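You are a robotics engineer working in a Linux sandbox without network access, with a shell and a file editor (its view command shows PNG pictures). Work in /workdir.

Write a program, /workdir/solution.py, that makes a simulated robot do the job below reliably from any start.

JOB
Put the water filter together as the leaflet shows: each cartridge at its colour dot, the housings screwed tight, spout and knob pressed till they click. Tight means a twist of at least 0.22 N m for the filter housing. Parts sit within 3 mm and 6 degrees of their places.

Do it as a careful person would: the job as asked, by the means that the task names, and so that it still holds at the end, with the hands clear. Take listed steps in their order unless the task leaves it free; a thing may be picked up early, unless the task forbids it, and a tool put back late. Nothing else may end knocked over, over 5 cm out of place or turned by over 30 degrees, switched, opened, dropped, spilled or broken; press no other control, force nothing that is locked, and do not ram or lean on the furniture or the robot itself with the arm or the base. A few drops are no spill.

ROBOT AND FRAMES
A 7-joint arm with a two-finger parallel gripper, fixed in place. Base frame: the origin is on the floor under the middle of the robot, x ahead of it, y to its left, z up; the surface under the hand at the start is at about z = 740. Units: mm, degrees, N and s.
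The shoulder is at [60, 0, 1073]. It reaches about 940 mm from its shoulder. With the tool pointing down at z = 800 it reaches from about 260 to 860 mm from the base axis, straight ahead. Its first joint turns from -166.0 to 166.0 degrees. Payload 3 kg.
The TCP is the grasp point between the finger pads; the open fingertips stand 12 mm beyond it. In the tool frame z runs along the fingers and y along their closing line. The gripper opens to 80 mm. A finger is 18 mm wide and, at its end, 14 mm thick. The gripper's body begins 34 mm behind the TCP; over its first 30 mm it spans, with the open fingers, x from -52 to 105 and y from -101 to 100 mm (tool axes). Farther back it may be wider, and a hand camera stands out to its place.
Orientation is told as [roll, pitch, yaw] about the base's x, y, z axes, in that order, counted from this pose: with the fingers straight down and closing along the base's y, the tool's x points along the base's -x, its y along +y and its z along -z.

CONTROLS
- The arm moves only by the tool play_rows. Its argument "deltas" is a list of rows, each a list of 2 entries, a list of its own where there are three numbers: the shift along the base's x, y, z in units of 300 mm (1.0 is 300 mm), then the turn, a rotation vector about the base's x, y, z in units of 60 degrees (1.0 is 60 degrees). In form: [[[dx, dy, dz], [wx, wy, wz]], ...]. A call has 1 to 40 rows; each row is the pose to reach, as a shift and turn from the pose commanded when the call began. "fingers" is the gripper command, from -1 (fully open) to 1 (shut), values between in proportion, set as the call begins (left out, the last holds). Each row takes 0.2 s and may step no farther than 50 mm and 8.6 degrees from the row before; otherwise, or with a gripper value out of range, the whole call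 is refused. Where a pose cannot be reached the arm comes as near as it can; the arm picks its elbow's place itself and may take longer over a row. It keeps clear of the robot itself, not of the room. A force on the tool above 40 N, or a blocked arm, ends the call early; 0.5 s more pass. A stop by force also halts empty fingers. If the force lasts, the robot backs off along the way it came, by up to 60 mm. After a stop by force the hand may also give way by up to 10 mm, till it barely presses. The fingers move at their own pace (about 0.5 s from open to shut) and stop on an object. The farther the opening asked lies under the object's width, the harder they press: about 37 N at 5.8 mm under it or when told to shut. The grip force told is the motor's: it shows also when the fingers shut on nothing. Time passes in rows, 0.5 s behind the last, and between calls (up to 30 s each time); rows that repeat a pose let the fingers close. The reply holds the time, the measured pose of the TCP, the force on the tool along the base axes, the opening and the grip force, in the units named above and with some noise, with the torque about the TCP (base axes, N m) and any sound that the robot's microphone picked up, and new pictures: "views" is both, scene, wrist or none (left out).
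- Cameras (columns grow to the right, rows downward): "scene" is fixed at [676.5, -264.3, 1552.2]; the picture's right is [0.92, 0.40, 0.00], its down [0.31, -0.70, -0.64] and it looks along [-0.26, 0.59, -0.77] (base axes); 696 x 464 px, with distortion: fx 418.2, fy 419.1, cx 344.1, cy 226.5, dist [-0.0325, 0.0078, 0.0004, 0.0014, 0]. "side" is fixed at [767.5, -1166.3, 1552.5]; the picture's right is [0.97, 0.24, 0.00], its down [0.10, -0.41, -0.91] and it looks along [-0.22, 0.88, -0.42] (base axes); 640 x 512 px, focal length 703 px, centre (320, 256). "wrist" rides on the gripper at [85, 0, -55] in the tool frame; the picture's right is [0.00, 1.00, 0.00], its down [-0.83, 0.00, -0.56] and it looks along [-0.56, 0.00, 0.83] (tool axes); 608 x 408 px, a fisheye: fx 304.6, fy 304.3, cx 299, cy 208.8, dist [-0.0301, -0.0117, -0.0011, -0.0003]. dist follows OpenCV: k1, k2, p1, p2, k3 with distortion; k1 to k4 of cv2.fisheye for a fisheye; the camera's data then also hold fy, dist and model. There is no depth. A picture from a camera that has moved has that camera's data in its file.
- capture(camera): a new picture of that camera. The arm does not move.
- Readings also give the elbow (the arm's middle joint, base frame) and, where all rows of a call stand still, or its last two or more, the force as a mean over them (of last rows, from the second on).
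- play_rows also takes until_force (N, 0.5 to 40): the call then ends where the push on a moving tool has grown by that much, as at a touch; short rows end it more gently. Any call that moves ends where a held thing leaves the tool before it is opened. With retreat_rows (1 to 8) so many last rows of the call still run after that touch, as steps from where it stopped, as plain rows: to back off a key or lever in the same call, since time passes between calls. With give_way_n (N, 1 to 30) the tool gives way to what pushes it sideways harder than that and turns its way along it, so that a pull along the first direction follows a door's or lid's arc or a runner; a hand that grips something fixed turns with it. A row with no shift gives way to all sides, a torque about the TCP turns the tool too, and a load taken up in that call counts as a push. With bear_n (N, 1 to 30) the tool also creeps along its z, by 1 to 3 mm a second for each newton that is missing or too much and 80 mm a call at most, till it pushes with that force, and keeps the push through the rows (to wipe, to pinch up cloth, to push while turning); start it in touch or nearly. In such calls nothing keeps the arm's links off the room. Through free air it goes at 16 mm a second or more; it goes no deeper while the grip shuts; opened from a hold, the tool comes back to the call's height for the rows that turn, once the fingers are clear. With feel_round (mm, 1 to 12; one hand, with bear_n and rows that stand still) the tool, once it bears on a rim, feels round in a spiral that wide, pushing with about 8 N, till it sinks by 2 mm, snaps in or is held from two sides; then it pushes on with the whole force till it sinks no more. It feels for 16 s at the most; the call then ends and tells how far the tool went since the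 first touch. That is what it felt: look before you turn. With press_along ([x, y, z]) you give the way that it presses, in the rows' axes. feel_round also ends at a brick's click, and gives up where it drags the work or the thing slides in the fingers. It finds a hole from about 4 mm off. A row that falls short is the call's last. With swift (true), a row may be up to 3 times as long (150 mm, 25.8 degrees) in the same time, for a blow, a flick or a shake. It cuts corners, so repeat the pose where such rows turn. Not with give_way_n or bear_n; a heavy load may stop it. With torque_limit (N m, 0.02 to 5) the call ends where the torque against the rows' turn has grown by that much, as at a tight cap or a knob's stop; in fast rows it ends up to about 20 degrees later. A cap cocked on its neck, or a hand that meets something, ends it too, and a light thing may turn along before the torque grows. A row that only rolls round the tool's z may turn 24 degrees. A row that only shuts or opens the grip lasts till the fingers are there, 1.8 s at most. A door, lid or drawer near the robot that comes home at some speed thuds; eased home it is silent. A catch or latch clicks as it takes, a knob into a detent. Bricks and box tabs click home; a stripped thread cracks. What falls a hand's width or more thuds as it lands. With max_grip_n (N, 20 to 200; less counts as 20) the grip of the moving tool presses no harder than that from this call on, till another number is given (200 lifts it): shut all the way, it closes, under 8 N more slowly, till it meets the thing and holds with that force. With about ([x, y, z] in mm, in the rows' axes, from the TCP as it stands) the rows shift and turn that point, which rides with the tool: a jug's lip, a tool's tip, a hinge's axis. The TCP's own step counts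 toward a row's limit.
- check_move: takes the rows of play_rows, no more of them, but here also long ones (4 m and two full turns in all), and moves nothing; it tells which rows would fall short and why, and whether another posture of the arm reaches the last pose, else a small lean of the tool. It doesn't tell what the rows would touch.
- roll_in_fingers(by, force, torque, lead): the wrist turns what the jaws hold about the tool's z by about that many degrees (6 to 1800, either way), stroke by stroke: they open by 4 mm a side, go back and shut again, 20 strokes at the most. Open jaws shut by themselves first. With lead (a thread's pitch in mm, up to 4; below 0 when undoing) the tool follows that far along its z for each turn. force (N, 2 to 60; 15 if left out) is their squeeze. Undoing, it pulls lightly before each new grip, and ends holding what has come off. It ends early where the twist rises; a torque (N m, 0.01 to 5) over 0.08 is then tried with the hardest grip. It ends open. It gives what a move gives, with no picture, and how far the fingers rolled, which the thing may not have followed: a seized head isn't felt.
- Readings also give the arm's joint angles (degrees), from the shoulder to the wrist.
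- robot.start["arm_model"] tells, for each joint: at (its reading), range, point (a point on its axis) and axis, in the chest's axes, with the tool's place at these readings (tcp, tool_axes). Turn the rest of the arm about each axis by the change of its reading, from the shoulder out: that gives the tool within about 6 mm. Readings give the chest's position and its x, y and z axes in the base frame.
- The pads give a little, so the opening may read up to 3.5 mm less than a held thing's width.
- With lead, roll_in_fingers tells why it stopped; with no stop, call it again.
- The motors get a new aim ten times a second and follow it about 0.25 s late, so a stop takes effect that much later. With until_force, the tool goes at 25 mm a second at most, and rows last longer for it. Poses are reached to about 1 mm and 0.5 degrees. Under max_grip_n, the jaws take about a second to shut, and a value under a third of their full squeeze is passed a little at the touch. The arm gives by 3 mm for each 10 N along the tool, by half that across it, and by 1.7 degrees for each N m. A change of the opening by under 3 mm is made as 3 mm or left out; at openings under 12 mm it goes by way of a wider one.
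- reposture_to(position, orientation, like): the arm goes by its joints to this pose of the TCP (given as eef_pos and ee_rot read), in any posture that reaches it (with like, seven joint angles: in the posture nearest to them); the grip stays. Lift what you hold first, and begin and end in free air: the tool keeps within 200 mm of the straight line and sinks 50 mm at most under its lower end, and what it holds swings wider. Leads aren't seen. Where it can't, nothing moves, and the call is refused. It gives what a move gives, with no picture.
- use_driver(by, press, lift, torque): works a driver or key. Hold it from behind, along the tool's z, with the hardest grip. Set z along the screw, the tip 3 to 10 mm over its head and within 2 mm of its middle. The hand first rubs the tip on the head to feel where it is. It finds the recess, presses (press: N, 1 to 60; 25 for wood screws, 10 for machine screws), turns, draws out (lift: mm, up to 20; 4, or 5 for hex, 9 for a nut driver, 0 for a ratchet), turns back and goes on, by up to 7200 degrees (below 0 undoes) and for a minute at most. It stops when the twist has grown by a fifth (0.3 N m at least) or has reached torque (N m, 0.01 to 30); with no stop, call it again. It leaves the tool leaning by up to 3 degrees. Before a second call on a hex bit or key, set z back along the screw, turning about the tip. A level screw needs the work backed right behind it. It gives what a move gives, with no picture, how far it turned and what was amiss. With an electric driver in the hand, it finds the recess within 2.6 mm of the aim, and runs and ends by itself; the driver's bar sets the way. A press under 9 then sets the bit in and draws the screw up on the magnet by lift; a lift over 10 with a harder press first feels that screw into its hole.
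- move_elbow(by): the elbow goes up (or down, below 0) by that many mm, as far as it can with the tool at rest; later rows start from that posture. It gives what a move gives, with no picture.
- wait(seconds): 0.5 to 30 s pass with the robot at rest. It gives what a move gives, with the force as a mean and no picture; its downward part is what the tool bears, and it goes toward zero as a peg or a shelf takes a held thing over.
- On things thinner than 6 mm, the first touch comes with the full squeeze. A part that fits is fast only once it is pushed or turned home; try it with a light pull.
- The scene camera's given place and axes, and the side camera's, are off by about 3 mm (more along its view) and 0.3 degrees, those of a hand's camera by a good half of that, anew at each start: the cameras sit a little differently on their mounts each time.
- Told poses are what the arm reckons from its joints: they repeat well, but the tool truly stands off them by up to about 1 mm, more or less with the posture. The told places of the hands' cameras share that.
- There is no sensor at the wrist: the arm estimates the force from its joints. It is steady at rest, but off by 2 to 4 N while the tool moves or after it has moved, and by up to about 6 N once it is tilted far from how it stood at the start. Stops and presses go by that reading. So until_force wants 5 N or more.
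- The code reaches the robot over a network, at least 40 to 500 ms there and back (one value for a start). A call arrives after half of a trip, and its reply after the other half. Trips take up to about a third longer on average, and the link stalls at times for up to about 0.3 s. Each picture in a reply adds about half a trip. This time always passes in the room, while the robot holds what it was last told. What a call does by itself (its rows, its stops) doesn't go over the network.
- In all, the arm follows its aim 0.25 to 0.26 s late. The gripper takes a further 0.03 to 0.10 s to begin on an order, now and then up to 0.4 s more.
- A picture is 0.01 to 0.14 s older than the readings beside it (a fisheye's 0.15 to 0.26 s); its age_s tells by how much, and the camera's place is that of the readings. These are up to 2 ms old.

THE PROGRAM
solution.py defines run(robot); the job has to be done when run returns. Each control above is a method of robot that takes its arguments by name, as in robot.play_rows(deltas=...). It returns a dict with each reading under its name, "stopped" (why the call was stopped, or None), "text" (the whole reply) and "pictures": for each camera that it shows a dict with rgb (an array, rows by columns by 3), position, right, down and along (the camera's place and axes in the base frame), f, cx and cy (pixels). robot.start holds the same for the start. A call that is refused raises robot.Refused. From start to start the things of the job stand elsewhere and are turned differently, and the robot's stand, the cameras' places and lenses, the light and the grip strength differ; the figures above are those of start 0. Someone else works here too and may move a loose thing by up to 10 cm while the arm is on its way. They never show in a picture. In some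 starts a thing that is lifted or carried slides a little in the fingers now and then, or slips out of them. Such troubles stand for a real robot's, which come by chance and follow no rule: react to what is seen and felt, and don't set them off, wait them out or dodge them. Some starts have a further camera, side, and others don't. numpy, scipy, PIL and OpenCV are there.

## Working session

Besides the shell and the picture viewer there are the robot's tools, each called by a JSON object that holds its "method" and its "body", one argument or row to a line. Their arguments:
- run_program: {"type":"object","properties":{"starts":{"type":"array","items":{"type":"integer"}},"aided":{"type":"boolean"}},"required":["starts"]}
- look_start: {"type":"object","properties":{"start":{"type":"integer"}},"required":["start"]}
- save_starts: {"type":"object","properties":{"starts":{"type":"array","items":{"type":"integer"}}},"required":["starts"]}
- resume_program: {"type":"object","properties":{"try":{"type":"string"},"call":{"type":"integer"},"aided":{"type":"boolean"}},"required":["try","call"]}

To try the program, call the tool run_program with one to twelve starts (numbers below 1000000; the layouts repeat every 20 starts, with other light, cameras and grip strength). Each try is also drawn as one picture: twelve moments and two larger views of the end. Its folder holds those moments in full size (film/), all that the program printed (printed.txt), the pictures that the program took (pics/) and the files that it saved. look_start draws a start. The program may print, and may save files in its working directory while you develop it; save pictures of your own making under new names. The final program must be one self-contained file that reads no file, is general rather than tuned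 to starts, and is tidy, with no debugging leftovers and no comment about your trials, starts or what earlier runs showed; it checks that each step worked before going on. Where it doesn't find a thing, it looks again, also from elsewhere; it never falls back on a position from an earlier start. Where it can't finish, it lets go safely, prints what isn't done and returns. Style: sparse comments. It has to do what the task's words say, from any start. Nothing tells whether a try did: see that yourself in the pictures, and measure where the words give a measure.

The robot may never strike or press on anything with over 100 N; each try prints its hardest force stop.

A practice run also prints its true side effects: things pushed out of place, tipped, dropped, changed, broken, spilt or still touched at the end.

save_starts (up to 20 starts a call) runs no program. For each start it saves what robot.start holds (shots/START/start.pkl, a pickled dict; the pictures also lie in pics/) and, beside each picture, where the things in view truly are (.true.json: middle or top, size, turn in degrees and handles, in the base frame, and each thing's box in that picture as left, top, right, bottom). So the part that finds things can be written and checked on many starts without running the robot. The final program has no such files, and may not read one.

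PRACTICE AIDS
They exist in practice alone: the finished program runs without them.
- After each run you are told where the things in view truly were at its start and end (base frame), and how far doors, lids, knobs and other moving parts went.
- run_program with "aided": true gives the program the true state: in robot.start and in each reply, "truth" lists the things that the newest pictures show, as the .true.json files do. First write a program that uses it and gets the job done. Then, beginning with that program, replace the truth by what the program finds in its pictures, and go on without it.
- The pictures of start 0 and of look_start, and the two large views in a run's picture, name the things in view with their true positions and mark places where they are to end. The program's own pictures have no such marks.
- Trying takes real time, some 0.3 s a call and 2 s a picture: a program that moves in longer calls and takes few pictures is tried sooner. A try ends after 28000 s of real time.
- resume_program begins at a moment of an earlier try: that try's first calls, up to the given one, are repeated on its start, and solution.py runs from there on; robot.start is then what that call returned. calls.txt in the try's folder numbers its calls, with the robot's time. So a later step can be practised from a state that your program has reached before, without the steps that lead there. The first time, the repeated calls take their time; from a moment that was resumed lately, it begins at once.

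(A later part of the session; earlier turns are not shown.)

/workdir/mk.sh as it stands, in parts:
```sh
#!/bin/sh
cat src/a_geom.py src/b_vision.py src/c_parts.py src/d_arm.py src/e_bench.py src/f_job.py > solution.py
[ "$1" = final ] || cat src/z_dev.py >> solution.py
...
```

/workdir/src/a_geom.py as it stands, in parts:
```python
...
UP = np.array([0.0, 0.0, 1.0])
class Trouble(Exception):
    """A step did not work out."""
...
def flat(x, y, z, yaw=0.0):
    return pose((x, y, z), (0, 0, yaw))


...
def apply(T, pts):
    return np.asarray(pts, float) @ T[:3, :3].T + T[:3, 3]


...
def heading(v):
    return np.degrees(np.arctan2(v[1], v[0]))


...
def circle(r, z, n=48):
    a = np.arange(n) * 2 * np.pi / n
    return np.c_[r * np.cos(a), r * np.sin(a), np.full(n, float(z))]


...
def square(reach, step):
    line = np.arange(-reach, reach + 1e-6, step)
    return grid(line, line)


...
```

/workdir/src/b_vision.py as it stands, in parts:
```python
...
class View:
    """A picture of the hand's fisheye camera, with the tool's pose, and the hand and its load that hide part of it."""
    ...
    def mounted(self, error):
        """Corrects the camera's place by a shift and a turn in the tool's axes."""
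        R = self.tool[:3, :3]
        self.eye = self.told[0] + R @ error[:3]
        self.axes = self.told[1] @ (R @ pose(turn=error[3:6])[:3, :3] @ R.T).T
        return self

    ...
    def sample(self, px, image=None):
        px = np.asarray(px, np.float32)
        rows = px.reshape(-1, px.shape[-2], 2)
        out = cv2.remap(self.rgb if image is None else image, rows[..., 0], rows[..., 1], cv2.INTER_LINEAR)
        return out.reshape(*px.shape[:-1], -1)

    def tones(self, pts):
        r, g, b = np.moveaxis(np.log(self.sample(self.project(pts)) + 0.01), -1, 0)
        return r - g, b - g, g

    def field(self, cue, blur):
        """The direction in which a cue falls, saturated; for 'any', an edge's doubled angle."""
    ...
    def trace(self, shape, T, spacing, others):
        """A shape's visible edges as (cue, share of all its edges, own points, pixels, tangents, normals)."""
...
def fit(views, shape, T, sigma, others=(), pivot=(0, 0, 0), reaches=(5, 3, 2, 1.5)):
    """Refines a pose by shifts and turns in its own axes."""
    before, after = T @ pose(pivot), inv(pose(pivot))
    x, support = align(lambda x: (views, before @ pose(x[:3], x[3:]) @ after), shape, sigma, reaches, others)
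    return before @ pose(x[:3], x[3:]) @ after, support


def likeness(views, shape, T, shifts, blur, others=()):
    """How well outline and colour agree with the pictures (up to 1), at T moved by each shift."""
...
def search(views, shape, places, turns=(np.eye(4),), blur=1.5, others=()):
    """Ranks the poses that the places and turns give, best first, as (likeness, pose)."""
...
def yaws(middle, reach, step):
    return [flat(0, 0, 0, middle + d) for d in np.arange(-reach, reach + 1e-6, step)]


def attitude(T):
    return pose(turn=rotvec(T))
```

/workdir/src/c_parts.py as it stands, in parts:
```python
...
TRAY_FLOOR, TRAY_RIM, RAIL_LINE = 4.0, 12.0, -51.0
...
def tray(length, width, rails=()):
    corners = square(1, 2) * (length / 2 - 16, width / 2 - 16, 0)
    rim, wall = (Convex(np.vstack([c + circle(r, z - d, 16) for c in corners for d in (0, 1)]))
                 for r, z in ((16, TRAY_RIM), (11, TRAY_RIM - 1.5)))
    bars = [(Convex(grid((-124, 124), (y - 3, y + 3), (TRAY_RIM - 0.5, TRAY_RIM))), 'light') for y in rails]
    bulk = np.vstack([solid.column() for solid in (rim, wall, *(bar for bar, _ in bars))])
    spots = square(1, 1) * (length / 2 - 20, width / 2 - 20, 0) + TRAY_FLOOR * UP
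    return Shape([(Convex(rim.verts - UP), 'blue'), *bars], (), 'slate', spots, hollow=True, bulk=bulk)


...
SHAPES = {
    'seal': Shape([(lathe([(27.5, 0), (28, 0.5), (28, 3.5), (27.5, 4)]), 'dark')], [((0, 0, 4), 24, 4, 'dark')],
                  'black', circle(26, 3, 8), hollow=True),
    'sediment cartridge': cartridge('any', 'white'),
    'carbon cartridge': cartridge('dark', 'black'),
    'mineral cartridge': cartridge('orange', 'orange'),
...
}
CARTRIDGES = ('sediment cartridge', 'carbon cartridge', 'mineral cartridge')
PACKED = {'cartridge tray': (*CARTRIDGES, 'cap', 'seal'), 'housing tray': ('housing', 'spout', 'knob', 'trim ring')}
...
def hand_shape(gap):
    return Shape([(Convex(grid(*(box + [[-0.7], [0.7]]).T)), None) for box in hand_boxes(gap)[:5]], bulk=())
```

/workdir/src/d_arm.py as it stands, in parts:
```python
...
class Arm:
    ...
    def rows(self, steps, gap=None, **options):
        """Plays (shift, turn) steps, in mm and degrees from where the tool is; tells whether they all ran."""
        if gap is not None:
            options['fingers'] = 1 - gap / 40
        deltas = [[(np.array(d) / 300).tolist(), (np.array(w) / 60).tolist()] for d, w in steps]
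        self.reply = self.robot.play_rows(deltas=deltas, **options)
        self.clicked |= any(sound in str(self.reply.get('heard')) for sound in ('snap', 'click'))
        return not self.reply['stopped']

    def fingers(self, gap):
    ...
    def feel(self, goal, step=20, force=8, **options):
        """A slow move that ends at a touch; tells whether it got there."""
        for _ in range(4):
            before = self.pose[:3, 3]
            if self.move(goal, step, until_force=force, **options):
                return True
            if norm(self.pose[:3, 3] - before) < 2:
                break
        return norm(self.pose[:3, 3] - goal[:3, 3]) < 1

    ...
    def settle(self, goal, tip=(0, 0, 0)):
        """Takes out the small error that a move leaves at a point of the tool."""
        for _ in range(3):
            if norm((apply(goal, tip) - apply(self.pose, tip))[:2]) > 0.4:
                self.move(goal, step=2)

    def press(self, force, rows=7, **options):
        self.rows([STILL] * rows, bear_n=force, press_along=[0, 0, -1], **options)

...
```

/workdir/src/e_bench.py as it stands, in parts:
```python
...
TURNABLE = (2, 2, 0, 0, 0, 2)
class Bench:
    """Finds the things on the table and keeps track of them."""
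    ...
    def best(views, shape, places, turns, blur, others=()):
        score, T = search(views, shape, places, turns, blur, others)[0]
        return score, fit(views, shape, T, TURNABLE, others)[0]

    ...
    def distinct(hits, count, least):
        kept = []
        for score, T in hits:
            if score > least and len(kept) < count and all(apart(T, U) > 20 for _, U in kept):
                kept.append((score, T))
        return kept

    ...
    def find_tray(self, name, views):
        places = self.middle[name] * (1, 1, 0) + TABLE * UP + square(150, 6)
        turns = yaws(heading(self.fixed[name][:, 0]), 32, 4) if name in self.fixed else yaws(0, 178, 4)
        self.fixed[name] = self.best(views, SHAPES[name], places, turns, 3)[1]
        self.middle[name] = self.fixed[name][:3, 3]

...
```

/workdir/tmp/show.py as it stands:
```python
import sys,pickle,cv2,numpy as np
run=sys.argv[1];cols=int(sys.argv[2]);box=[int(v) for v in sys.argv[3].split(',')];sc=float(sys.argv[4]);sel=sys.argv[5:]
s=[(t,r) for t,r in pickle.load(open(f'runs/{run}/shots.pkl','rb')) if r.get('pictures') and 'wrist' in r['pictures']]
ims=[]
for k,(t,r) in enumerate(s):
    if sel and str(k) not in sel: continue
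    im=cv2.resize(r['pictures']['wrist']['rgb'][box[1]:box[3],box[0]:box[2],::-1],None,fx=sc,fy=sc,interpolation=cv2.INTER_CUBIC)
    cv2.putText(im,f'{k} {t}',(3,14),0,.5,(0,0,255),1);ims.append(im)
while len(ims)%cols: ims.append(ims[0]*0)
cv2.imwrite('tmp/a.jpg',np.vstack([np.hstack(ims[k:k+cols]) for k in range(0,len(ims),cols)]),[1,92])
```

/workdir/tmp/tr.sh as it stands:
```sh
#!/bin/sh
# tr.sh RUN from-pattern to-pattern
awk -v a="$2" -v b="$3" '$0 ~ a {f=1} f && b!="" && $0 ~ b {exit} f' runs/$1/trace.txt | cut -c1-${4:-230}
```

```bash
cd /workdir; tmp/tr.sh 024_start17 '>> install seal .-35' '' 200 | grep -v 'search\|fit \(cap\|carbon\|mineral\|sediment\)'; echo; tmp/tr.sh 024_start11 '>> install seal .-125' '' 170 | grep -v 'search\|fit \(cap\|carbon\|mineral\|sediment\)'
```

```text
>> install seal (-35.0, 0.0) cpu 42
>> pick seal cpu 42
61 174.1 8   [388.8, 90.2, 999.8] [0.0, 0.1, 12.0] F [-0.8, -0.2, -2.5] M -0.05 gap 49.6 0.0 j7 -16.4
62 177.2 13  g80 [372.6, 257.8, 1000.1] [-0.1, 0.0, 84.6] F [-1.4, -0.9, -1.3] M -0.06 gap 79.6 0.1 j7 -59.4
63 LOOK 19 [372.6, 257.6, 1000.1] [-0.1, 0.0, 84.5]
   fit seal [489.0 246.2 751.9|0.0 0.0 0] moved [-0.8 -0.3 -0.0|0.0 0.0 0] sup 0.93 err [0.0, 1.2, -0.1] tilt 0
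   fit seal [397.5 255.4 751.9|0.0 0.0 0] moved [-0.8 -0.5 -0.1|0.0 0.0 0] sup 0.94 err [0.5, 0.4, -0.1] tilt 0
64 187.1 14 {'until': 8} g16 [371.4, 257.8, 797.6] [0.2, -0.2, 85.1] F [-1.8, 0.9, 0.6] M -0.01 gap 15.5 0.1 j7 -21.9
65 LOOK 20 [371.4, 257.9, 797.7] [0.2, -0.2, 85.1]
   fit seal [397.5 254.8 751.9|0.0 0.0 0] moved [-0.3 0.4 0.0|0.0 0.0 0] sup 0.89 err [0.5, -0.2, -0.1] tilt 0
66 189.5 2 {'until': 8}  [371.2, 256.7, 779.0] [-0.3, 0.0, 85.1] F [-1.9, 2.0, -0.8] M 0.05 gap 15.5 0.0 j7 -16.5
67 191.6 8 {'until': 8}  [372.2, 256.9, 762.8] [0.3, 0.2, 85.1] F [-0.7, -0.7, 0.6] M 0.01 gap 15.5 0.1 j7 -14.2
68 192.6 2   [371.1, 257.3, 763.2] [0.1, -0.2, 85.1] F [-0.7, -0.7, -0.1] M 0.0 gap 15.5 0.0 j7 -13.7
69 193.5 2   [372.3, 257.0, 763.1] [-0.1, 0.2, 85.0] F [-1.6, 0.1, -0.5] M -0.08 gap 15.5 0.1 j7 -13.5
70 194.4 2   [371.1, 257.6, 763.1] [-0.1, 0.2, 85.0] F [-1.1, 0.1, 0.0] M -0.13 gap 15.5 0.1 j7 -13.3
71 196.4 6  g0 [371.1, 257.6, 763.1] [-0.1, 0.2, 85.0] F [-1.3, 0.1, 0.1] M -0.12 gap 4.4 32.6 j7 -13.3
72 198.5 8   [371.5, 256.7, 787.6] [-0.1, 0.2, 85.0] F [0.0, -0.1, -2.1] M -0.12 gap 4.4 32.9 j7 -19.0
>> insert seal (-35.0, 0.0) cpu 43
>> bring seal (-35.0, 0.0) cpu 43
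73 201.2 10   [371.0, 257.1, 1000.4] [0.0, 0.2, 85.0] F [0.6, 1.8, -3.4] M -0.1 gap 4.4 32.7 j7 -62.0
74 203.4 16   [397.3, 120.8, 1000.5] [0.1, -0.1, 26.3] F [-1.7, 2.6, -0.1] M 0.07 gap 0.0 25.6 j7 -26.9 HEARD thud STOP row 9: the held thing left the tool
!! trouble in bring a move was cut short
!! trouble in insert a move was cut short
!! trouble in install a move was cut short
75 204.6 3   [397.1, 120.3, 1050.0] [0.1, -0.1, 26.3] F [-1.3, 0.7, -1.7] M -0.08 gap 0.0 26.0 j7 -26.6

>> install seal (-125.0, 0.0) cpu 45
>> pick seal cpu 45
31 116.8 20  g80 [291.9, 442.0, 1000.0] [0.0, -0.2, 45.1] F [0.0, 0.6, 0.0] M -0.01 gap 80.0 0.0 j7 15.1
32 LOOK 14 [291.8, 442.0, 999.9] [0.0, -0.2, 45.2]
   fit seal [339.8 523.1 751.9|0.0 0.0 0] moved [-0.5 -0.7 -0.1|0.0 0.0 0] sup 0.91 err [0.8, 0.1, -0.1] tilt 0
   fit seal [411.3 591.4 744.2|0.0 0.0 0] moved [0.7 0.5 0.1|0.0 0.0 0] sup 0.95 err [5.3, 5.4, -7.8] tilt 0
   fit seal [272.8 460.0 751.9|0.0 0.0 0] moved [-0.6 -0.7 -0.1|0.0 0.0 0] sup 0.84 err [0.8, -0.0, -0.1] tilt 0
33 126.6 14 {'until': 8} g16 [290.7, 441.6, 798.1] [0.0, -0.2, 45.2] F [-1.1, 0.1, 0.7] M 0.15 gap 15.5 0.1 j7 35.9
34 LOOK 15 [290.8, 441.6, 798.2] [0.0, -0.2, 45.2]
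   fit seal [272.3 459.4 752.1|0.0 0.0 0] moved [0.2 -0.8 0.1|0.0 0.0 0] sup 0.85 err [0.3, -0.6, 0.1] tilt 0
35 129.0 2 {'until': 8}  [291.0, 441.1, 778.7] [-0.4, 0.2, 44.7] F [-1.3, -0.8, 0.7] M 0.17 gap 15.5 0.0 j7 38.2
36 131.0 7 {'until': 8}  [291.1, 441.1, 763.9] [0.3, 0.2, 45.1] F [0.3, 0.7, 1.7] M 0.09 gap 15.5 0.1 j7 38.2
37 132.9 6  g0 [291.0, 441.3, 763.9] [0.4, 0.2, 45.1] F [0.0, 1.2, 3.6] M 0.12 gap 4.7 35.8 j7 38.3
38 135.1 8   [290.7, 441.2, 788.5] [0.3, 0.2, 45.1] F [0.8, -0.1, -0.2] M 0.05 gap 4.7 35.0 j7 36.0
>> insert seal (-125.0, 0.0) cpu 45
>> bring seal (-125.0, 0.0) cpu 45
39 137.8 10   [290.4, 441.3, 999.8] [0.3, 0.2, 45.1] F [0.2, 0.4, -0.5] M 0.11 gap 4.7 34.9 j7 14.5
40 139.7 7   [454.7, 405.9, 999.9] [0.5, 0.1, 73.5] F [0.6, -0.1, 0.6] M -0.12 gap 4.7 35.2 j7 -24.2
41 LOOK 16 [454.4, 406.1, 1000.1] [0.5, 0.1, 73.4]
   fit seal [431.0 412.7 988.9|0.7 0.2 73] moved [-0.0 -1.7 0.5|0.4 -0.5 0] sup 0.79 err [1.0, -0.3, 0.9] tilt 1
   fit seal [430.9 413.2 988.5|0.1 -0.6 73] moved [-1.0 -1.4 1.1|1.5 -0.2 0] sup 0.72 err [0.9, 0.2, 0.5] tilt 1
   fit base [522.7 331.0 740.0|0.0 0.0 -41] moved [-0.2 1.6 0.0|0.0 0.0 0] sup 1.00 err [1.1, -0.0, 0.0] tilt 0
42 148.3 12 {'until': 8}  [453.2, 407.5, 830.2] [0.0, -0.1, 73.4] F [0.2, 0.7, 0.4] M 0.25 gap 4.7 34.4 j7 -14.5
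43 LOOK 17 [453.2, 407.5, 830.3] [0.0, 0.0, 73.4]
   fit seal [430.0 414.0 818.9|0.3 0.3 73] moved [-0.0 -0.2 0.0|0.2 -0.1 0] sup 0.77 err [1.0, -1.0, -0.1] tilt 1
   fit seal [430.0 414.1 818.8|0.3 0.3 73] moved [-0.9 -0.1 2.0|0.1 -0.2 0] sup 0.78 err [1.0, -0.9, -0.2] tilt 1
   fit base [523.0 331.0 740.0|0.0 0.0 -42] moved [-0.5 0.9 0.0|0.0 0.0 -0] sup 0.90 err [1.3, -0.1, 0.0] tilt 0
44 151.3 3 {'until': 8}  [452.0, 407.4, 800.5] [-0.3, -0.6, 74.0] F [-0.7, 0.3, 0.2] M -0.02 gap 4.7 34.9 j7 -12.9
45 152.2 2   [452.0, 407.4, 800.4] [-0.3, -0.6, 73.4] F [0.0, -0.9, -0.8] M 0.03 gap 4.7 35.7 j7 -12.5
46 153.2 2   [453.1, 407.3, 800.4] [-0.3, -0.6, 73.4] F [0.1, -0.5, -0.2] M 0.02 gap 4.7 35.2 j7 -12.6
47 154.2 2   [452.0, 407.6, 800.1] [0.0, 0.0, 74.0] F [-0.1, -0.1, 0.4] M 0.06 gap 4.7 34.6 j7 -13.2
48 155.9 6 {'until': 6}  [453.2, 407.2, 798.3] [-0.3, -0.6, 73.4] F [-1.0, 1.0, 0.7] M 0.16 gap 4.7 35.1 j7 -12.5
>> let_go cpu 46
49 157.3 3  g13.5 [453.5, 407.1, 798.3] [-0.3, -0.6, 73.4] F [0.8, 0.3, 0.5] M 0.2 gap 13.3 0.1 j7 -12.5
>> push_down seal (-125.0, 0.0) cpu 46
50 158.4 2   [453.1, 407.1, 820.5] [-0.3, -0.6, 73.5] F [0.2, 1.5, 0.8] M 0.03 gap 13.6 0.0 j7 -13.8
51 160.3 7  g50 [429.4, 413.9, 820.1] [0.0, -0.1, 48.5] F [0.3, 1.0, -0.4] M -0.2 gap 49.6 0.2 j7 10.5
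52 161.7 2 {'until': 8}  [428.8, 413.6, 806.5] [0.0, -0.1, 48.5] F [-0.6, 0.9, 0.9] M -0.01 gap 49.6 0.0 j7 11.3
53 162.6 2   [429.9, 413.7, 806.1] [0.0, 0.3, 48.5] F [0.3, -0.2, -0.3] M 0.06 gap 49.6 0.0 j7 11.0
54 163.6 2   [428.7, 413.6, 805.9] [0.0, 0.3, 48.5] F [0.9, 0.2, 0.6] M 0.03 gap 49.6 0.1 j7 11.1
55 164.6 2   [429.9, 414.4, 806.0] [0.0, -0.4, 48.5] F [0.5, -0.5, 0.8] M 0.06 gap 49.6 0.2 j7 11.4
56 167.2 16 {'until': 6}  [429.6, 414.0, 797.3] [0.0, -0.4, 48.5] F [0.0, 0.5, 0.7] M 0.06 gap 49.6 0.1 j7 11.7 STOP row 10: touch
57 168.5 10 {'until': 6}  [429.7, 414.0, 797.4] [0.0, 0.0, 48.5] F [0.3, 0.8, 1.4] M 0.05 gap 49.6 0.0 j7 11.6 STOP row 4: touch
58 170.4 7 {'bear_': 6}  [429.7, 414.0, 797.3] [0.0, 0.0, 48.5] F [-0.7, -0.3, 5.8] M 0.04 gap 49.6 0.1 j7 11.6
59 172.4 7 {'bear_': 10}  [429.7, 414.0, 797.1] [0.0, -0.1, 48.5] F [-1.7, -1.5, 9.8] M 0.04 gap 49.6 0.0 j7 11.6
60 174.4 7 {'bear_': 14}  [430.0, 414.4, 796.2] [0.0, 0.0, 48.5] F [-2.9, -4.0, 14.0] M 0.02 gap 49.6 0.2 j7 11.6
61 176.3 7 {'bear_': 14}  [430.0, 414.4, 796.2] [0.0, 0.0, 48.5] F [-2.9, -4.0, 14.1] M 0.04 gap 49.6 0.1 j7 11.7
62 178.3 7 {'bear_': 18}  [430.2, 414.5, 795.3] [0.0, 0.1, 48.6] F [-4.5, -5.3, 19.4] M 0.03 gap 49.6 0.0 j7 11.7
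63 180.3 7 {'bear_': 18}  [430.2, 414.6, 794.9] [0.0, 0.1, 48.5] F [-3.7, -4.8, 17.2] M 0.01 gap 49.6 0.1 j7 11.7
64 182.2 7 {'bear_': 22}  [429.9, 414.7, 791.6] [0.0, 0.1, 48.5] F [-4.4, -5.1, 19.1] M -0.01 gap 49.6 0.0 j7 11.9
65 184.2 7 {'bear_': 22}  [430.1, 414.6, 788.1] [0.0, 0.1, 48.5] F [-5.0, -5.4, 19.2] M -0.02 gap 49.6 0.0 j7 12.0
66 186.2 7 {'bear_': 22}  [429.8, 414.5, 786.0] [0.0, -0.1, 48.6] F [-6.2, -6.1, 21.6] M 0.0 gap 49.6 0.0 j7 12.1
67 188.2 7 {'bear_': 22}  [429.8, 414.5, 786.0] [0.0, -0.1, 48.6] F [-6.5, -5.9, 21.9] M 0.01 gap 49.6 0.0 j7 12.1
68 189.5 4 {'bear_': 1}  [429.9, 414.5, 786.1] [0.0, 0.0, 48.5] F [0.3, -0.5, 1.1] M 0.01 gap 49.6 0.2 j7 12.1
>> inspect seal (-125.0, 0.0) cpu 46
69 190.7 3   [429.3, 414.3, 829.6] [0.0, 0.0, 48.5] F [0.3, 0.8, 0.1] M -0.01 gap 49.6 0.0 j7 10.0
70 LOOK 18 [429.4, 414.4, 829.5] [0.0, 0.0, 48.5]
   fit seal [429.7 414.6 770.2|-0.9 -0.9 -132] moved [-2.9 -0.1 -1.8|1.3 -0.1 0] sup 0.72 err [0.7, -0.4, 0.2] tilt 0
   SEAT seal [-0.8 -0.2 0.2|1.3 -0.1 0]
>> install seal (-35.0, 0.0) cpu 46
>> pick seal cpu 46
71 194.0 8   [429.5, 414.0, 999.9] [0.0, 0.0, 48.5] F [0.2, 1.0, -0.3] M 0.04 gap 49.6 0.0 j7 2.0
72 195.8 6  g80 [358.3, 505.2, 1000.0] [-0.2, 0.1, 44.9] F [-0.5, 1.0, 0.4] M -0.1 gap 79.7 0.0 j7 19.4
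73 LOOK 19 [358.4, 505.1, 1000.1] [-0.2, 0.1, 44.9]
   fit seal [340.3 522.8 751.9|0.0 0.0 0] moved [0.0 0.5 -0.1|0.0 0.0 0] sup 0.88 err [1.3, -0.2, -0.1] tilt 0
   fit seal [410.0 589.5 744.2|0.0 0.0 0] moved [-0.6 0.1 0.1|0.0 0.0 0] sup 0.91 err [4.0, 3.5, -7.8] tilt 0
74 205.8 14 {'until': 8} g16 [357.9, 504.9, 797.4] [0.2, -0.2, 44.9] F [0.1, 0.4, 1.1] M -0.02 gap 15.5 0.0 j7 28.2
75 LOOK 20 [358.0, 504.9, 797.5] [0.2, -0.2, 44.9]
   fit seal [339.5 522.4 752.0|0.0 0.0 0] moved [0.6 -1.0 0.0|0.0 0.0 0] sup 0.85 err [0.5, -0.6, 0.0] tilt 0
76 208.2 2 {'until': 8}  [358.0, 503.6, 779.2] [-0.2, 0.2, 44.9] F [-0.8, 0.8, 0.1] M -0.01 gap 15.5 0.1 j7 29.0
77 210.3 8 {'until': 8}  [358.5, 504.2, 764.0] [0.2, -0.1, 45.0] F [-0.5, 0.3, 3.0] M -0.02 gap 15.5 0.1 j7 29.4
78 211.3 2   [358.4, 504.2, 764.0] [0.2, -0.1, 44.9] F [1.4, 0.2, 4.6] M -0.03 gap 15.2 0.1 j7 29.4
79 212.3 2   [358.3, 504.5, 764.0] [-0.1, 0.1, 45.4] F [0.5, -2.2, 7.1] M -0.04 gap 15.2 0.2 j7 29.2
80 213.2 2   [358.0, 504.3, 764.0] [0.1, -0.1, 44.8] F [1.2, 0.3, 9.6] M 0.02 gap 15.2 0.1 j7 29.7
81 215.2 6  g0 [357.2, 504.6, 764.0] [0.1, -0.3, 44.8] F [0.5, -0.3, 8.8] M 0.01 gap 4.7 34.6 j7 29.7
82 217.4 8   [356.7, 503.0, 785.0] [0.1, -0.1, 44.8] F [-0.2, 0.5, 0.8] M 0.14 gap 4.7 35.7 j7 28.9
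>> insert seal (-35.0, 0.0) cpu 47
>> bring seal (-35.0, 0.0) cpu 47
83 220.0 10   [356.5, 503.5, 1000.3] [0.1, -0.1, 44.8] F [-0.3, 0.3, -0.4] M -0.03 gap 4.7 35.4 j7 19.1
84 222.4 9   [507.0, 331.0, 999.6] [-0.2, 0.0, 23.6] F [-0.8, 0.3, 0.3] M -0.07 gap 4.7 34.9 j7 14.7
85 LOOK 21 [506.9, 331.2, 999.7] [-0.2, 0.0, 23.6]
   fit seal [496.2 352.5 990.4|0.1 -0.5 24] moved [-1.2 -1.2 2.8|-0.4 -0.8 -0] sup 0.75 err [0.2, -1.5, 1.4] tilt 2
   fit seal [496.5 352.7 990.3|-1.4 -0.8 24] moved [-1.5 -1.1 2.8|2.1 -0.5 0] sup 0.70 err [0.5, -1.3, 1.3] tilt 2
   fit base [522.7 330.8 740.0|0.0 0.0 -42] moved [-0.6 1.9 0.0|0.0 0.0 -0] sup 0.92 err [1.0, -0.1, 0.0] tilt 0
86 231.1 12 {'until': 8}  [506.9, 333.0, 828.0] [-0.2, 0.0, 23.2] F [0.0, 0.7, 0.6] M 0.11 gap 4.7 35.2 j7 21.2
87 LOOK 22 [507.0, 332.9, 828.1] [-0.2, 0.0, 23.2]
   fit seal [496.5 354.4 818.8|0.3 -0.5 23] moved [0.1 0.2 -0.0|0.2 -0.1 0] sup 0.78 err [-0.5, -1.6, 1.8] tilt 2
   fit seal [496.5 354.5 818.7|0.8 -0.5 23] moved [0.5 0.2 -0.2|-1.4 -0.3 -0] sup 0.77 err [-0.5, -1.5, 1.7] tilt 2
   fit base [522.3 330.7 740.0|0.0 0.0 -41] moved [0.5 0.3 0.0|0.0 0.0 0] sup 0.83 err [0.6, -0.2, 0.0] tilt 0
88 234.1 3 {'until': 8}  [506.1, 332.5, 799.2] [-0.9, -0.2, 23.1] F [0.0, 0.0, 0.9] M -0.05 gap 4.7 34.7 j7 23.3
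89 235.0 2   [507.2, 332.2, 798.1] [-0.9, -0.2, 23.1] F [-0.9, 0.7, 0.3] M 0.03 gap 4.7 35.2 j7 23.3
90 236.0 2   [506.1, 332.5, 799.3] [-0.9, -0.2, 23.1] F [-0.4, 1.1, 0.5] M -0.03 gap 4.7 34.7 j7 23.3
91 237.0 2   [507.4, 332.4, 798.2] [-0.7, 0.2, 23.6] F [0.2, 0.8, 0.8] M -0.08 gap 4.7 35.5 j7 22.4
92 238.7 6 {'until': 6}  [506.2, 332.5, 796.1] [-0.9, -0.2, 23.6] F [-0.2, 0.1, 0.4] M -0.03 gap 4.7 35.5 j7 23.0
>> let_go cpu 47
93 239.9 3  g13.5 [506.6, 331.1, 796.2] [-0.8, -0.2, 23.0] F [-0.5, -2.8, 3.3] M -0.01 gap 13.0 0.1 j7 23.3
>> push_down seal (-35.0, 0.0) cpu 47
94 241.0 2   [505.9, 332.3, 820.1] [-0.9, -0.2, 23.1] F [-1.1, 0.4, 0.6] M -0.04 gap 13.6 0.1 j7 22.6
95 242.9 7  g50 [496.2, 354.2, 820.2] [0.2, -0.1, 48.6] F [-1.3, 0.1, 0.4] M -0.01 gap 50.5 0.1 j7 1.2
96 244.3 2 {'until': 8}  [496.5, 353.5, 806.6] [0.2, -0.1, 48.5] F [-0.4, 0.9, 1.6] M 0.11 gap 50.5 0.1 j7 1.8
97 245.2 2   [496.0, 354.4, 805.6] [-0.2, 0.3, 48.5] F [-1.2, 0.7, 0.9] M 0.12 gap 50.5 0.2 j7 2.3
98 246.2 2   [496.1, 354.2, 805.7] [0.2, -0.1, 48.5] F [-0.6, 0.7, -0.2] M 0.08 gap 50.5 0.2 j7 1.9
99 248.5 16 {'until': 6}  [495.8, 354.0, 797.9] [0.2, 0.0, 48.5] F [-0.6, 1.1, 1.3] M 0.05 gap 50.5 0.0 j7 2.3 STOP row 9: touch
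100 249.9 10 {'until': 6}  [495.9, 353.9, 797.9] [0.2, 0.0, 48.5] F [-0.4, 0.8, 1.9] M 0.02 gap 50.5 0.0 j7 2.3 STOP row 4: touch
101 251.9 7 {'bear_': 6}  [495.9, 353.9, 797.5] [0.1, 0.0, 48.5] F [-1.2, 0.1, 5.7] M 0.01 gap 50.5 0.1 j7 2.3
102 253.9 7 {'bear_': 10}  [496.2, 353.9, 796.7] [0.2, 0.0, 48.5] F [-2.8, -1.4, 10.0] M 0.01 gap 50.5 0.1 j7 2.3
103 255.9 7 {'bear_': 10}  [496.2, 353.9, 796.7] [-0.1, -0.3, 48.6] F [-3.2, -0.2, 9.5] M 0.05 gap 50.5 0.2 j7 2.6
104 257.9 7 {'bear_': 14}  [496.2, 354.0, 796.0] [-0.1, -0.3, 48.7] F [-3.7, -1.4, 12.8] M 0.04 gap 50.5 0.8 j7 2.6
105 259.8 7 {'bear_': 14}  [496.2, 354.0, 795.9] [-0.2, -0.3, 48.7] F [-4.2, -1.8, 13.7] M 0.05 gap 50.5 0.3 j7 2.6
106 261.8 7 {'bear_': 18}  [496.7, 353.6, 790.6] [0.0, -0.2, 48.8] F [-4.0, -4.1, 13.7] M 0.12 gap 51.5 3.6 j7 2.5
107 263.7 7 {'bear_': 18}  [496.9, 353.7, 786.7] [0.3, -0.4, 48.8] F [-1.2, -2.8, 15.4] M 0.16 gap 51.1 1.9 j7 2.3
108 265.7 7 {'bear_': 18}  [496.9, 353.6, 786.6] [0.4, -0.4, 48.8] F [-2.2, -4.0, 18.6] M 0.16 gap 50.8 1.5 j7 2.2
109 267.1 4 {'bear_': 1}  [496.5, 353.5, 787.2] [-0.1, 0.0, 48.6] F [2.4, -0.1, 0.9] M -0.04 gap 50.8 1.4 j7 2.9
>> inspect seal (-35.0, 0.0) cpu 47
110 268.2 3   [495.9, 353.9, 828.2] [-0.2, 0.0, 48.6] F [-0.2, 0.8, 1.4] M -0.13 gap 50.5 0.0 j7 1.1
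111 LOOK 23 [495.9, 353.9, 828.0] [-0.2, 0.0, 48.6]
   fit seal [495.8 355.7 779.4|-4.1 0.2 -131] moved [0.0 -0.4 0.4|2.6 -3.2 0] sup 0.47 err [0.8, 0.7, 2.4] tilt 15
   SEAT seal [-1.1 -1.4 9.4|2.6 -3.2 0]
>> install seal (55.0, 0.0) cpu 48
>> pick seal cpu 48
112 271.5 8   [495.8, 354.0, 1000.2] [-0.2, 0.0, 48.6] F [0.5, 1.4, 0.0] M -0.19 gap 50.5 0.1 j7 -6.8
113 273.9 9  g80 [426.8, 569.1, 1000.0] [-0.1, 0.0, 45.1] F [-0.8, 0.9, 0.7] M -0.11 gap 80.0 0.1 j7 20.3
114 LOOK 24 [427.0, 568.9, 1000.1] [-0.1, 0.0, 45.1]
   fit seal [411.3 583.9 744.2|0.0 0.0 0] moved [0.7 0.4 0.1|0.0 0.0 0] sup 0.88 err [2.3, 0.9, -7.8] tilt 0
115 284.0 14 {'until': 8} g16 [426.5, 569.8, 791.8] [-0.1, 0.0, 45.1] F [-0.5, -0.6, 0.9] M -0.07 gap 16.1 0.0 j7 24.8
116 LOOK 25 [426.6, 569.8, 792.1] [-0.1, 0.0, 45.1]
   fit seal [411.4 586.0 744.0|0.0 0.0 0] moved [-0.7 -0.7 -0.1|0.0 0.0 0] sup 0.32 err [2.4, 3.0, -8.0] tilt 0
117 286.4 2 {'until': 8}  [430.9, 567.1, 772.1] [0.1, -0.1, 44.8] F [0.3, 0.8, 0.8] M 0.06 gap 16.1 0.1 j7 24.9
118 288.1 7 {'until': 8}  [429.9, 567.8, 764.0] [0.1, -0.1, 44.8] F [-1.4, 0.0, 0.7] M 0.08 gap 16.1 0.1 j7 25.0 STOP row 6: touch
119 289.3 3 {'until': 8}  [429.8, 567.8, 764.0] [0.2, -0.3, 45.2] F [-1.0, 1.1, 2.3] M 0.02 gap 16.1 0.0 j7 24.7 STOP row 3: touch
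!! trouble in pick the hand met something on the way down
!! trouble in install the hand met something on the way down
120 292.2 12   [430.0, 567.3, 1049.8] [0.2, -0.3, 45.1] F [0.0, 0.1, -0.9] M -0.05 gap 16.1 0.1 j7 18.5
```

```bash
cd /workdir; ls runs/024_start17 runs/024_start17/film; tail -3 runs/024_start17/calls.txt | cut -c1-200; grep 'tray\|leaflet' runs/024_start11/trace.txt | cut -c1-150; python tmp/show.py 024_start11 2 0,0,608,408 1.1 12 13 20 23
```

```text
runs/024_start17:
calls.txt
film
film.png
pics
printed.txt
shots.pkl
solution.py
trace.txt

runs/024_start17/film:
00_0s.png
01_12s.png
02_24s.png
03_39s.png
04_75s.png
05_86s.png
06_101s.png
07_121s.png
08_143s.png
09_160s.png
10_187s.png
11_205s.png
73 201.2 s play_rows
74 203.4 s play_rows
75 204.6 s play_rows
   search leaflet 0.71 [735.8 462.7 740.0|0.0 0.0 -42]
   fit leaflet [732.4 459.4 740.0|0.0 0.0 -42] moved [-0.4 -4.7 0.0|0.0 0.0 -1] sup 0.91 
   search cartridge tray 0.40 [305.3 557.3 740.0|0.0 0.0 -138]
   fit cartridge tray [305.5 557.3 740.0|0.0 0.0 -137] moved [-0.1 0.2 0.0|0.0 0.0 1] sup 0.25 
   search housing tray 0.82 [728.3 110.0 740.0|0.0 0.0 46]
   fit housing tray [730.8 108.9 740.0|0.0 0.0 45] moved [0.9 -2.5 0.0|0.0 0.0 -1] sup 0.39 
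>> scan housing tray cpu 30
   search housing tray 0.81 [736.8 114.9 740.0|0.0 0.0 45]
   fit housing tray [734.1 109.5 740.0|0.0 0.0 46] moved [-5.7 -1.9 0.0|0.0 0.0 1] sup 0.31 
>> scan cartridge tray cpu 37
   search cartridge tray 0.30 [359.5 497.3 740.0|0.0 0.0 -137]
   fit cartridge tray [362.9 499.4 740.0|0.0 0.0 -135] moved [-3.9 0.8 0.0|0.0 0.0 2] sup 0.16 
```

View /workdir/tmp/a.jpg

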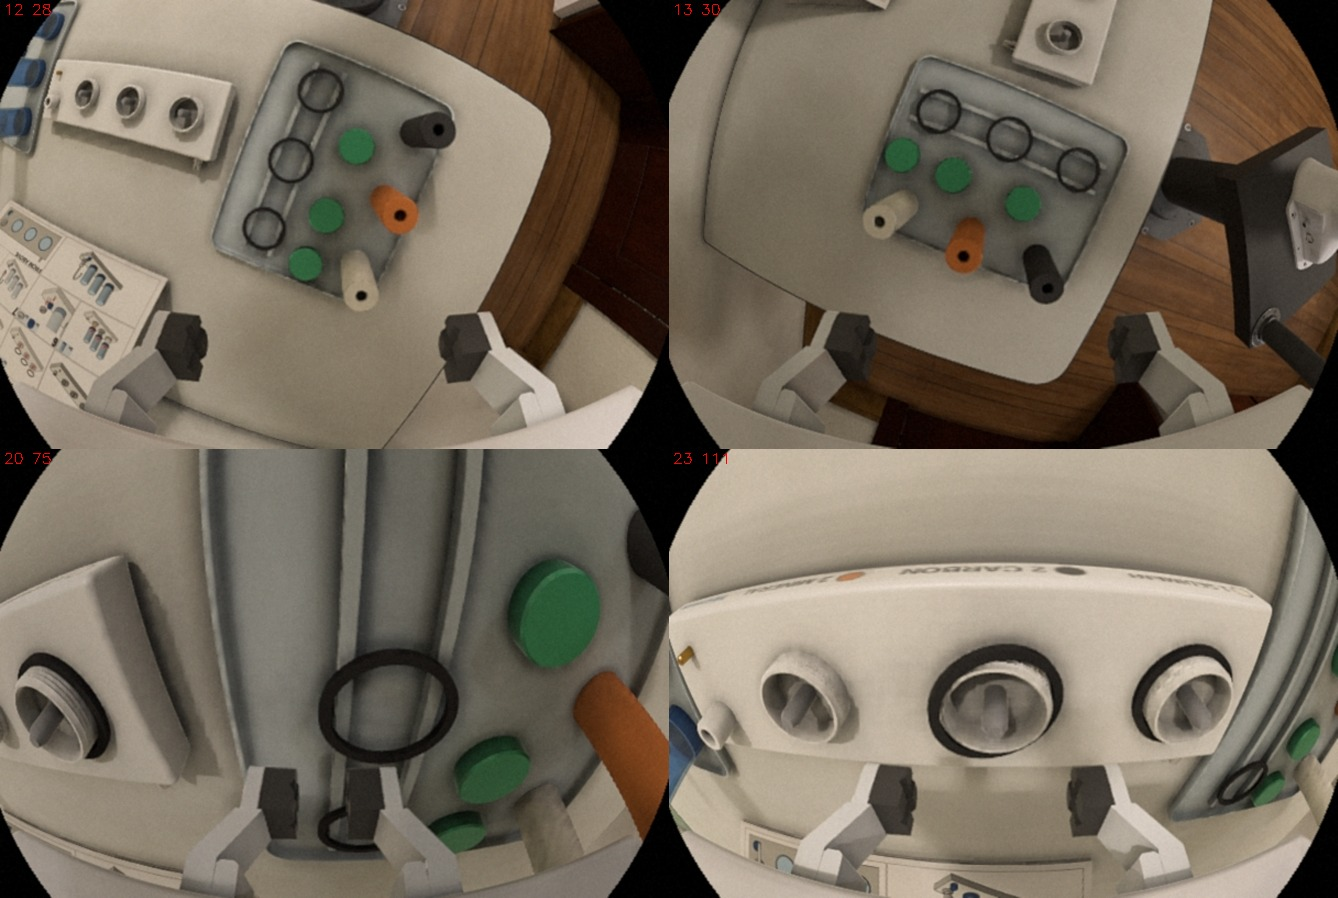

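```bash
cd /workdir; cat > tmp/off.py <<'E'
import sys,pickle,re,cv2,numpy as np,types
src=''.join(open(f'/workdir/src/{n}.py').read() for n in ('a_geom','b_vision','c_parts','d_arm','e_bench','f_job'))
exec(compile(src,'sol','exec'),globals())
def load(run):
    shots=[r for t,r in pickle.load(open(f'/workdir/runs/{run}/shots.pkl','rb')) if r.get('pictures') and 'wrist' in r['pictures']]
    try: mount=np.array(re.search(r'mount \[(.*?)\]',open(f'/workdir/runs/{run}/trace.txt').read()).group(1).split(),float)
    except Exception: mount=np.zeros(6)
    def view(r,white=None):
        a=Arm(types.SimpleNamespace(start=r)); v=View(r['pictures']['wrist'],a.pose,hand_shape(a.gap),(),white).mounted(mount); v.reply=r; return v
    white=np.median([view(r).white for r in shots[:4]],0)
    return [view(r,white) for r in shots]
def draw(view,things,sc=2,box=None):
    im=cv2.resize(view.reply['pictures']['wrist']['rgb'][...,::-1],None,fx=sc,fy=sc,interpolation=cv2.INTER_CUBIC)
    for shape,T in things:
        for cue,_,local,px,t,n in view.trace(shape,T,3,()):
            for p in px: cv2.circle(im,tuple(np.round((p+.5)*sc-.5).astype(int)),1,(0,0,255),-1)
    return im if box is None else im[box[1]*sc:box[3]*sc,box[0]*sc:box[2]*sc]
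def P(T): return '[%.1f %.1f %.1f|%.1f %.1f %.0f]' % (*T[:3, 3], *(T[:2, 2] * 57.3), heading(T[:, 0]))
E
cat > tmp/t6.py <<'E'
from off import *
V=load('024_start11'); sh=SHAPES['cartridge tray']
T=flat(339,523,740,43)@flat(0,51,0)
print(P(T),[ (b,likeness(V[12:14],sh,T,np.zeros((1,3)),b)) for b in (1.5,2.5,3)])
U,s=fit(V[12:14],sh,T,TURNABLE);print(P(U),s)
for v in V[12:14]:
  for cue,share,local,px,t,n in v.trace(sh,U,10,()): print(cue,len(px),[(v.sample(px,v.field(cue,b))*n).sum(1).mean().round(2) for b in (1.5,3)])
  print([x.round(2) for x in v.tones(apply(U,sh.spots))])
cv2.imwrite('/workdir/tmp/a.jpg',np.hstack([draw(V[12],[(sh,U)],3,(180,20,430,290)),draw(V[13],[(sh,U)],3,(170,20,430,290))]))
E
cd tmp; python t6.py
```

```text
[304.2 560.3 740.0|0.0 0.0 43] [(1.5, array([0.44437014])), (2.5, array([0.35622247])), (3, array([0.30456549]))]
[305.1 560.3 740.0|0.0 0.0 43] 0.5339843488464892
blue 101 [np.float64(0.59), np.float64(0.65)]
light 51 [np.float64(0.55), np.float64(0.08)]
light 51 [np.float64(0.57), np.float64(0.24)]
[array([-0.06, -0.06, -0.05, -0.04, -0.04, -0.79,  0.02,  0.53,  0.02],
      dtype=float32), array([ 0.05,  0.06,  0.05,  0.  , -0.01, -0.37,  0.01, -0.66, -0.06],
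      dtype=float32), array([-0.21, -0.07, -0.08, -0.31, -0.38, -0.4 , -1.21, -0.56, -0.04],
      dtype=float32)]
blue 101 [np.float64(0.49), np.float64(0.66)]
light 51 [np.float64(0.61), np.float64(0.1)]
light 51 [np.float64(0.63), np.float64(0.25)]
[array([-0.05, -0.05, -0.06, -0.04, -0.04, -0.82,  0.05,  0.55,  0.03],
      dtype=float32), array([ 0.06,  0.06,  0.05,  0.  ,  0.03, -0.37,  0.03, -0.77, -0.07],
      dtype=float32), array([-0.03,  0.07,  0.06, -0.21, -0.21, -0.25, -1.18, -0.59,  0.06],
      dtype=float32)]
```

View /workdir/tmp/a.jpg

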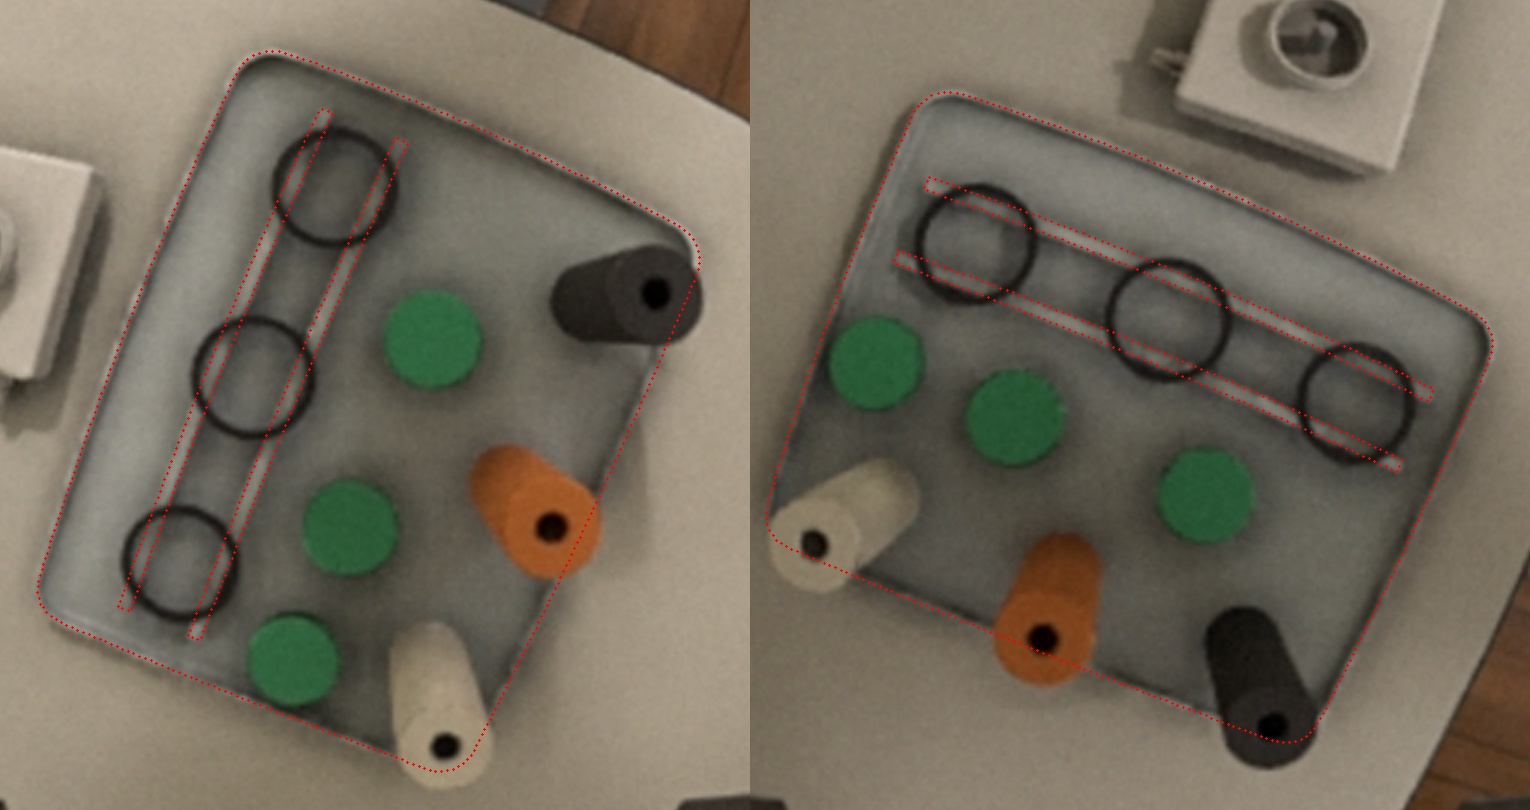

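```bash
cd /workdir; python - <<'E'
p='src/c_parts.py';s=open(p).read()
s=s.replace("    spots = square(1, 1) * (length / 2 - 20, width / 2 - 20, 0) + TRAY_FLOOR * UP\n","    spots = square(1, 0.4) * (length / 2 - 18, width / 2 - 18, 0) + TRAY_FLOOR * UP\n")
s=s.replace('''CARTRIDGES = (''','''RIMS = {'cartridge tray': tray(288, 228), 'housing tray': SHAPES['housing tray']}
CARTRIDGES = (''')
open(p,'w').write(s)
p='src/e_bench.py';s=open(p).read()
s=s.replace('''if name in self.fixed else yaws(0, 178, 4)
        self.fixed[name] = self.best(views, SHAPES[name], places, turns, 3)[1]
''','''if name in self.fixed else yaws(0, 90, 3)
        T = self.best(views, RIMS[name], places, turns, 3)[1]
        ends = [attitude(T) @ flat(0, 0, 0, flip) for flip in (0, 180)]
        self.fixed[name] = self.best(views, SHAPES[name], T[:3, 3] + square(3, 1), ends, 1.5)[1]
''')
open(p,'w').write(s)
p='src/d_arm.py';s=open(p).read()
s=s.replace('''        return not self.reply['stopped']
''','''        if 'left the tool' in str(self.reply['stopped']):
            raise Trouble('the part slipped out of the fingers')
        return not self.reply['stopped']
''')
a=s.index('        for _ in range(3):\n            if norm((apply(goal, tip)');b=s.index('    def press')
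s=s[:a]+'''        for _ in range(4):
            error = (apply(goal, tip) - apply(self.pose, tip)) * (1, 1, 0)
            if norm(error) > 0.35:
                self.rows([(0.6 * error, (0, 0, 0))] * 2)

'''+s[b:]
open(p,'w').write(s)
E
cat > tmp/t6.py <<'E'
from off import *
import glob,time
for run,idx in (('024_start11',(0,1,2,3)),('024_start17',(0,1,2,3))):
  V=load(run); b=Bench(None)
  views=[V[i] for i in idx]
  for name,mid in (('cartridge tray',{'024_start11':(321,598),'024_start17':(442,317)}[run]),('housing tray',{'024_start11':(698,144),'024_start17':(395,-292)}[run])):
    t=time.time();places=np.array([*mid,740.])+square(150,6)
    h=search(views,RIMS[name],places,yaws(0,90,3),3); print(run,name,[(round(s,2),P(T)) for s,T in Bench.distinct(h,3,0)],round(time.time()-t))
    T=fit(views,RIMS[name],h[0][1],TURNABLE)[0]
    print([(round(s,2),P(U)) for s,U in search(views,SHAPES[name],T[:3,3]+square(3,1),[attitude(T)@flat(0,0,0,f) for f in (0,180)],1.5)])
E
cd tmp; python t6.py
```

```text
024_start11 cartridge tray [(np.float64(0.78), '[303.0 556.0 740.0|0.0 0.0 45]'), (np.float64(0.5), '[315.0 604.0 740.0|0.0 0.0 -48]'), (np.float64(0.41), '[357.0 508.0 740.0|0.0 0.0 45]')] 11
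[(np.float64(0.54), '[303.5 558.2 740.0|0.0 0.0 43]'), (np.float64(0.36), '[303.5 559.2 740.0|0.0 0.0 -137]')]
024_start11 housing tray [(np.float64(0.82), '[728.0 108.0 740.0|0.0 0.0 45]'), (np.float64(0.34), '[752.0 114.0 740.0|0.0 0.0 30]'), (np.float64(0.33), '[734.0 48.0 740.0|0.0 0.0 -42]')] 15
[(np.float64(0.77), '[729.9 108.7 740.0|0.0 0.0 45]'), (np.float64(0.77), '[729.9 108.7 740.0|0.0 0.0 -135]')]
024_start17 cartridge tray [(np.float64(0.8), '[400.0 305.0 740.0|0.0 0.0 -6]'), (np.float64(0.45), '[436.0 329.0 740.0|0.0 0.0 84]'), (np.float64(0.45), '[394.0 239.0 740.0|0.0 0.0 -15]')] 13
[(np.float64(0.62), '[401.5 306.1 740.0|0.0 0.0 -6]'), (np.float64(0.36), '[401.5 306.1 740.0|0.0 0.0 174]')]
024_start17 housing tray [(np.float64(0.83), '[401.0 -340.0 740.0|0.0 0.0 0]'), (np.float64(0.41), '[443.0 -388.0 740.0|0.0 0.0 90]'), (np.float64(0.41), '[389.0 -364.0 740.0|0.0 0.0 18]')] 11
[(np.float64(0.73), '[393.8 -337.5 740.0|0.0 0.0 0]'), (np.float64(0.73), '[392.8 -337.5 740.0|0.0 0.0 -180]')]
```

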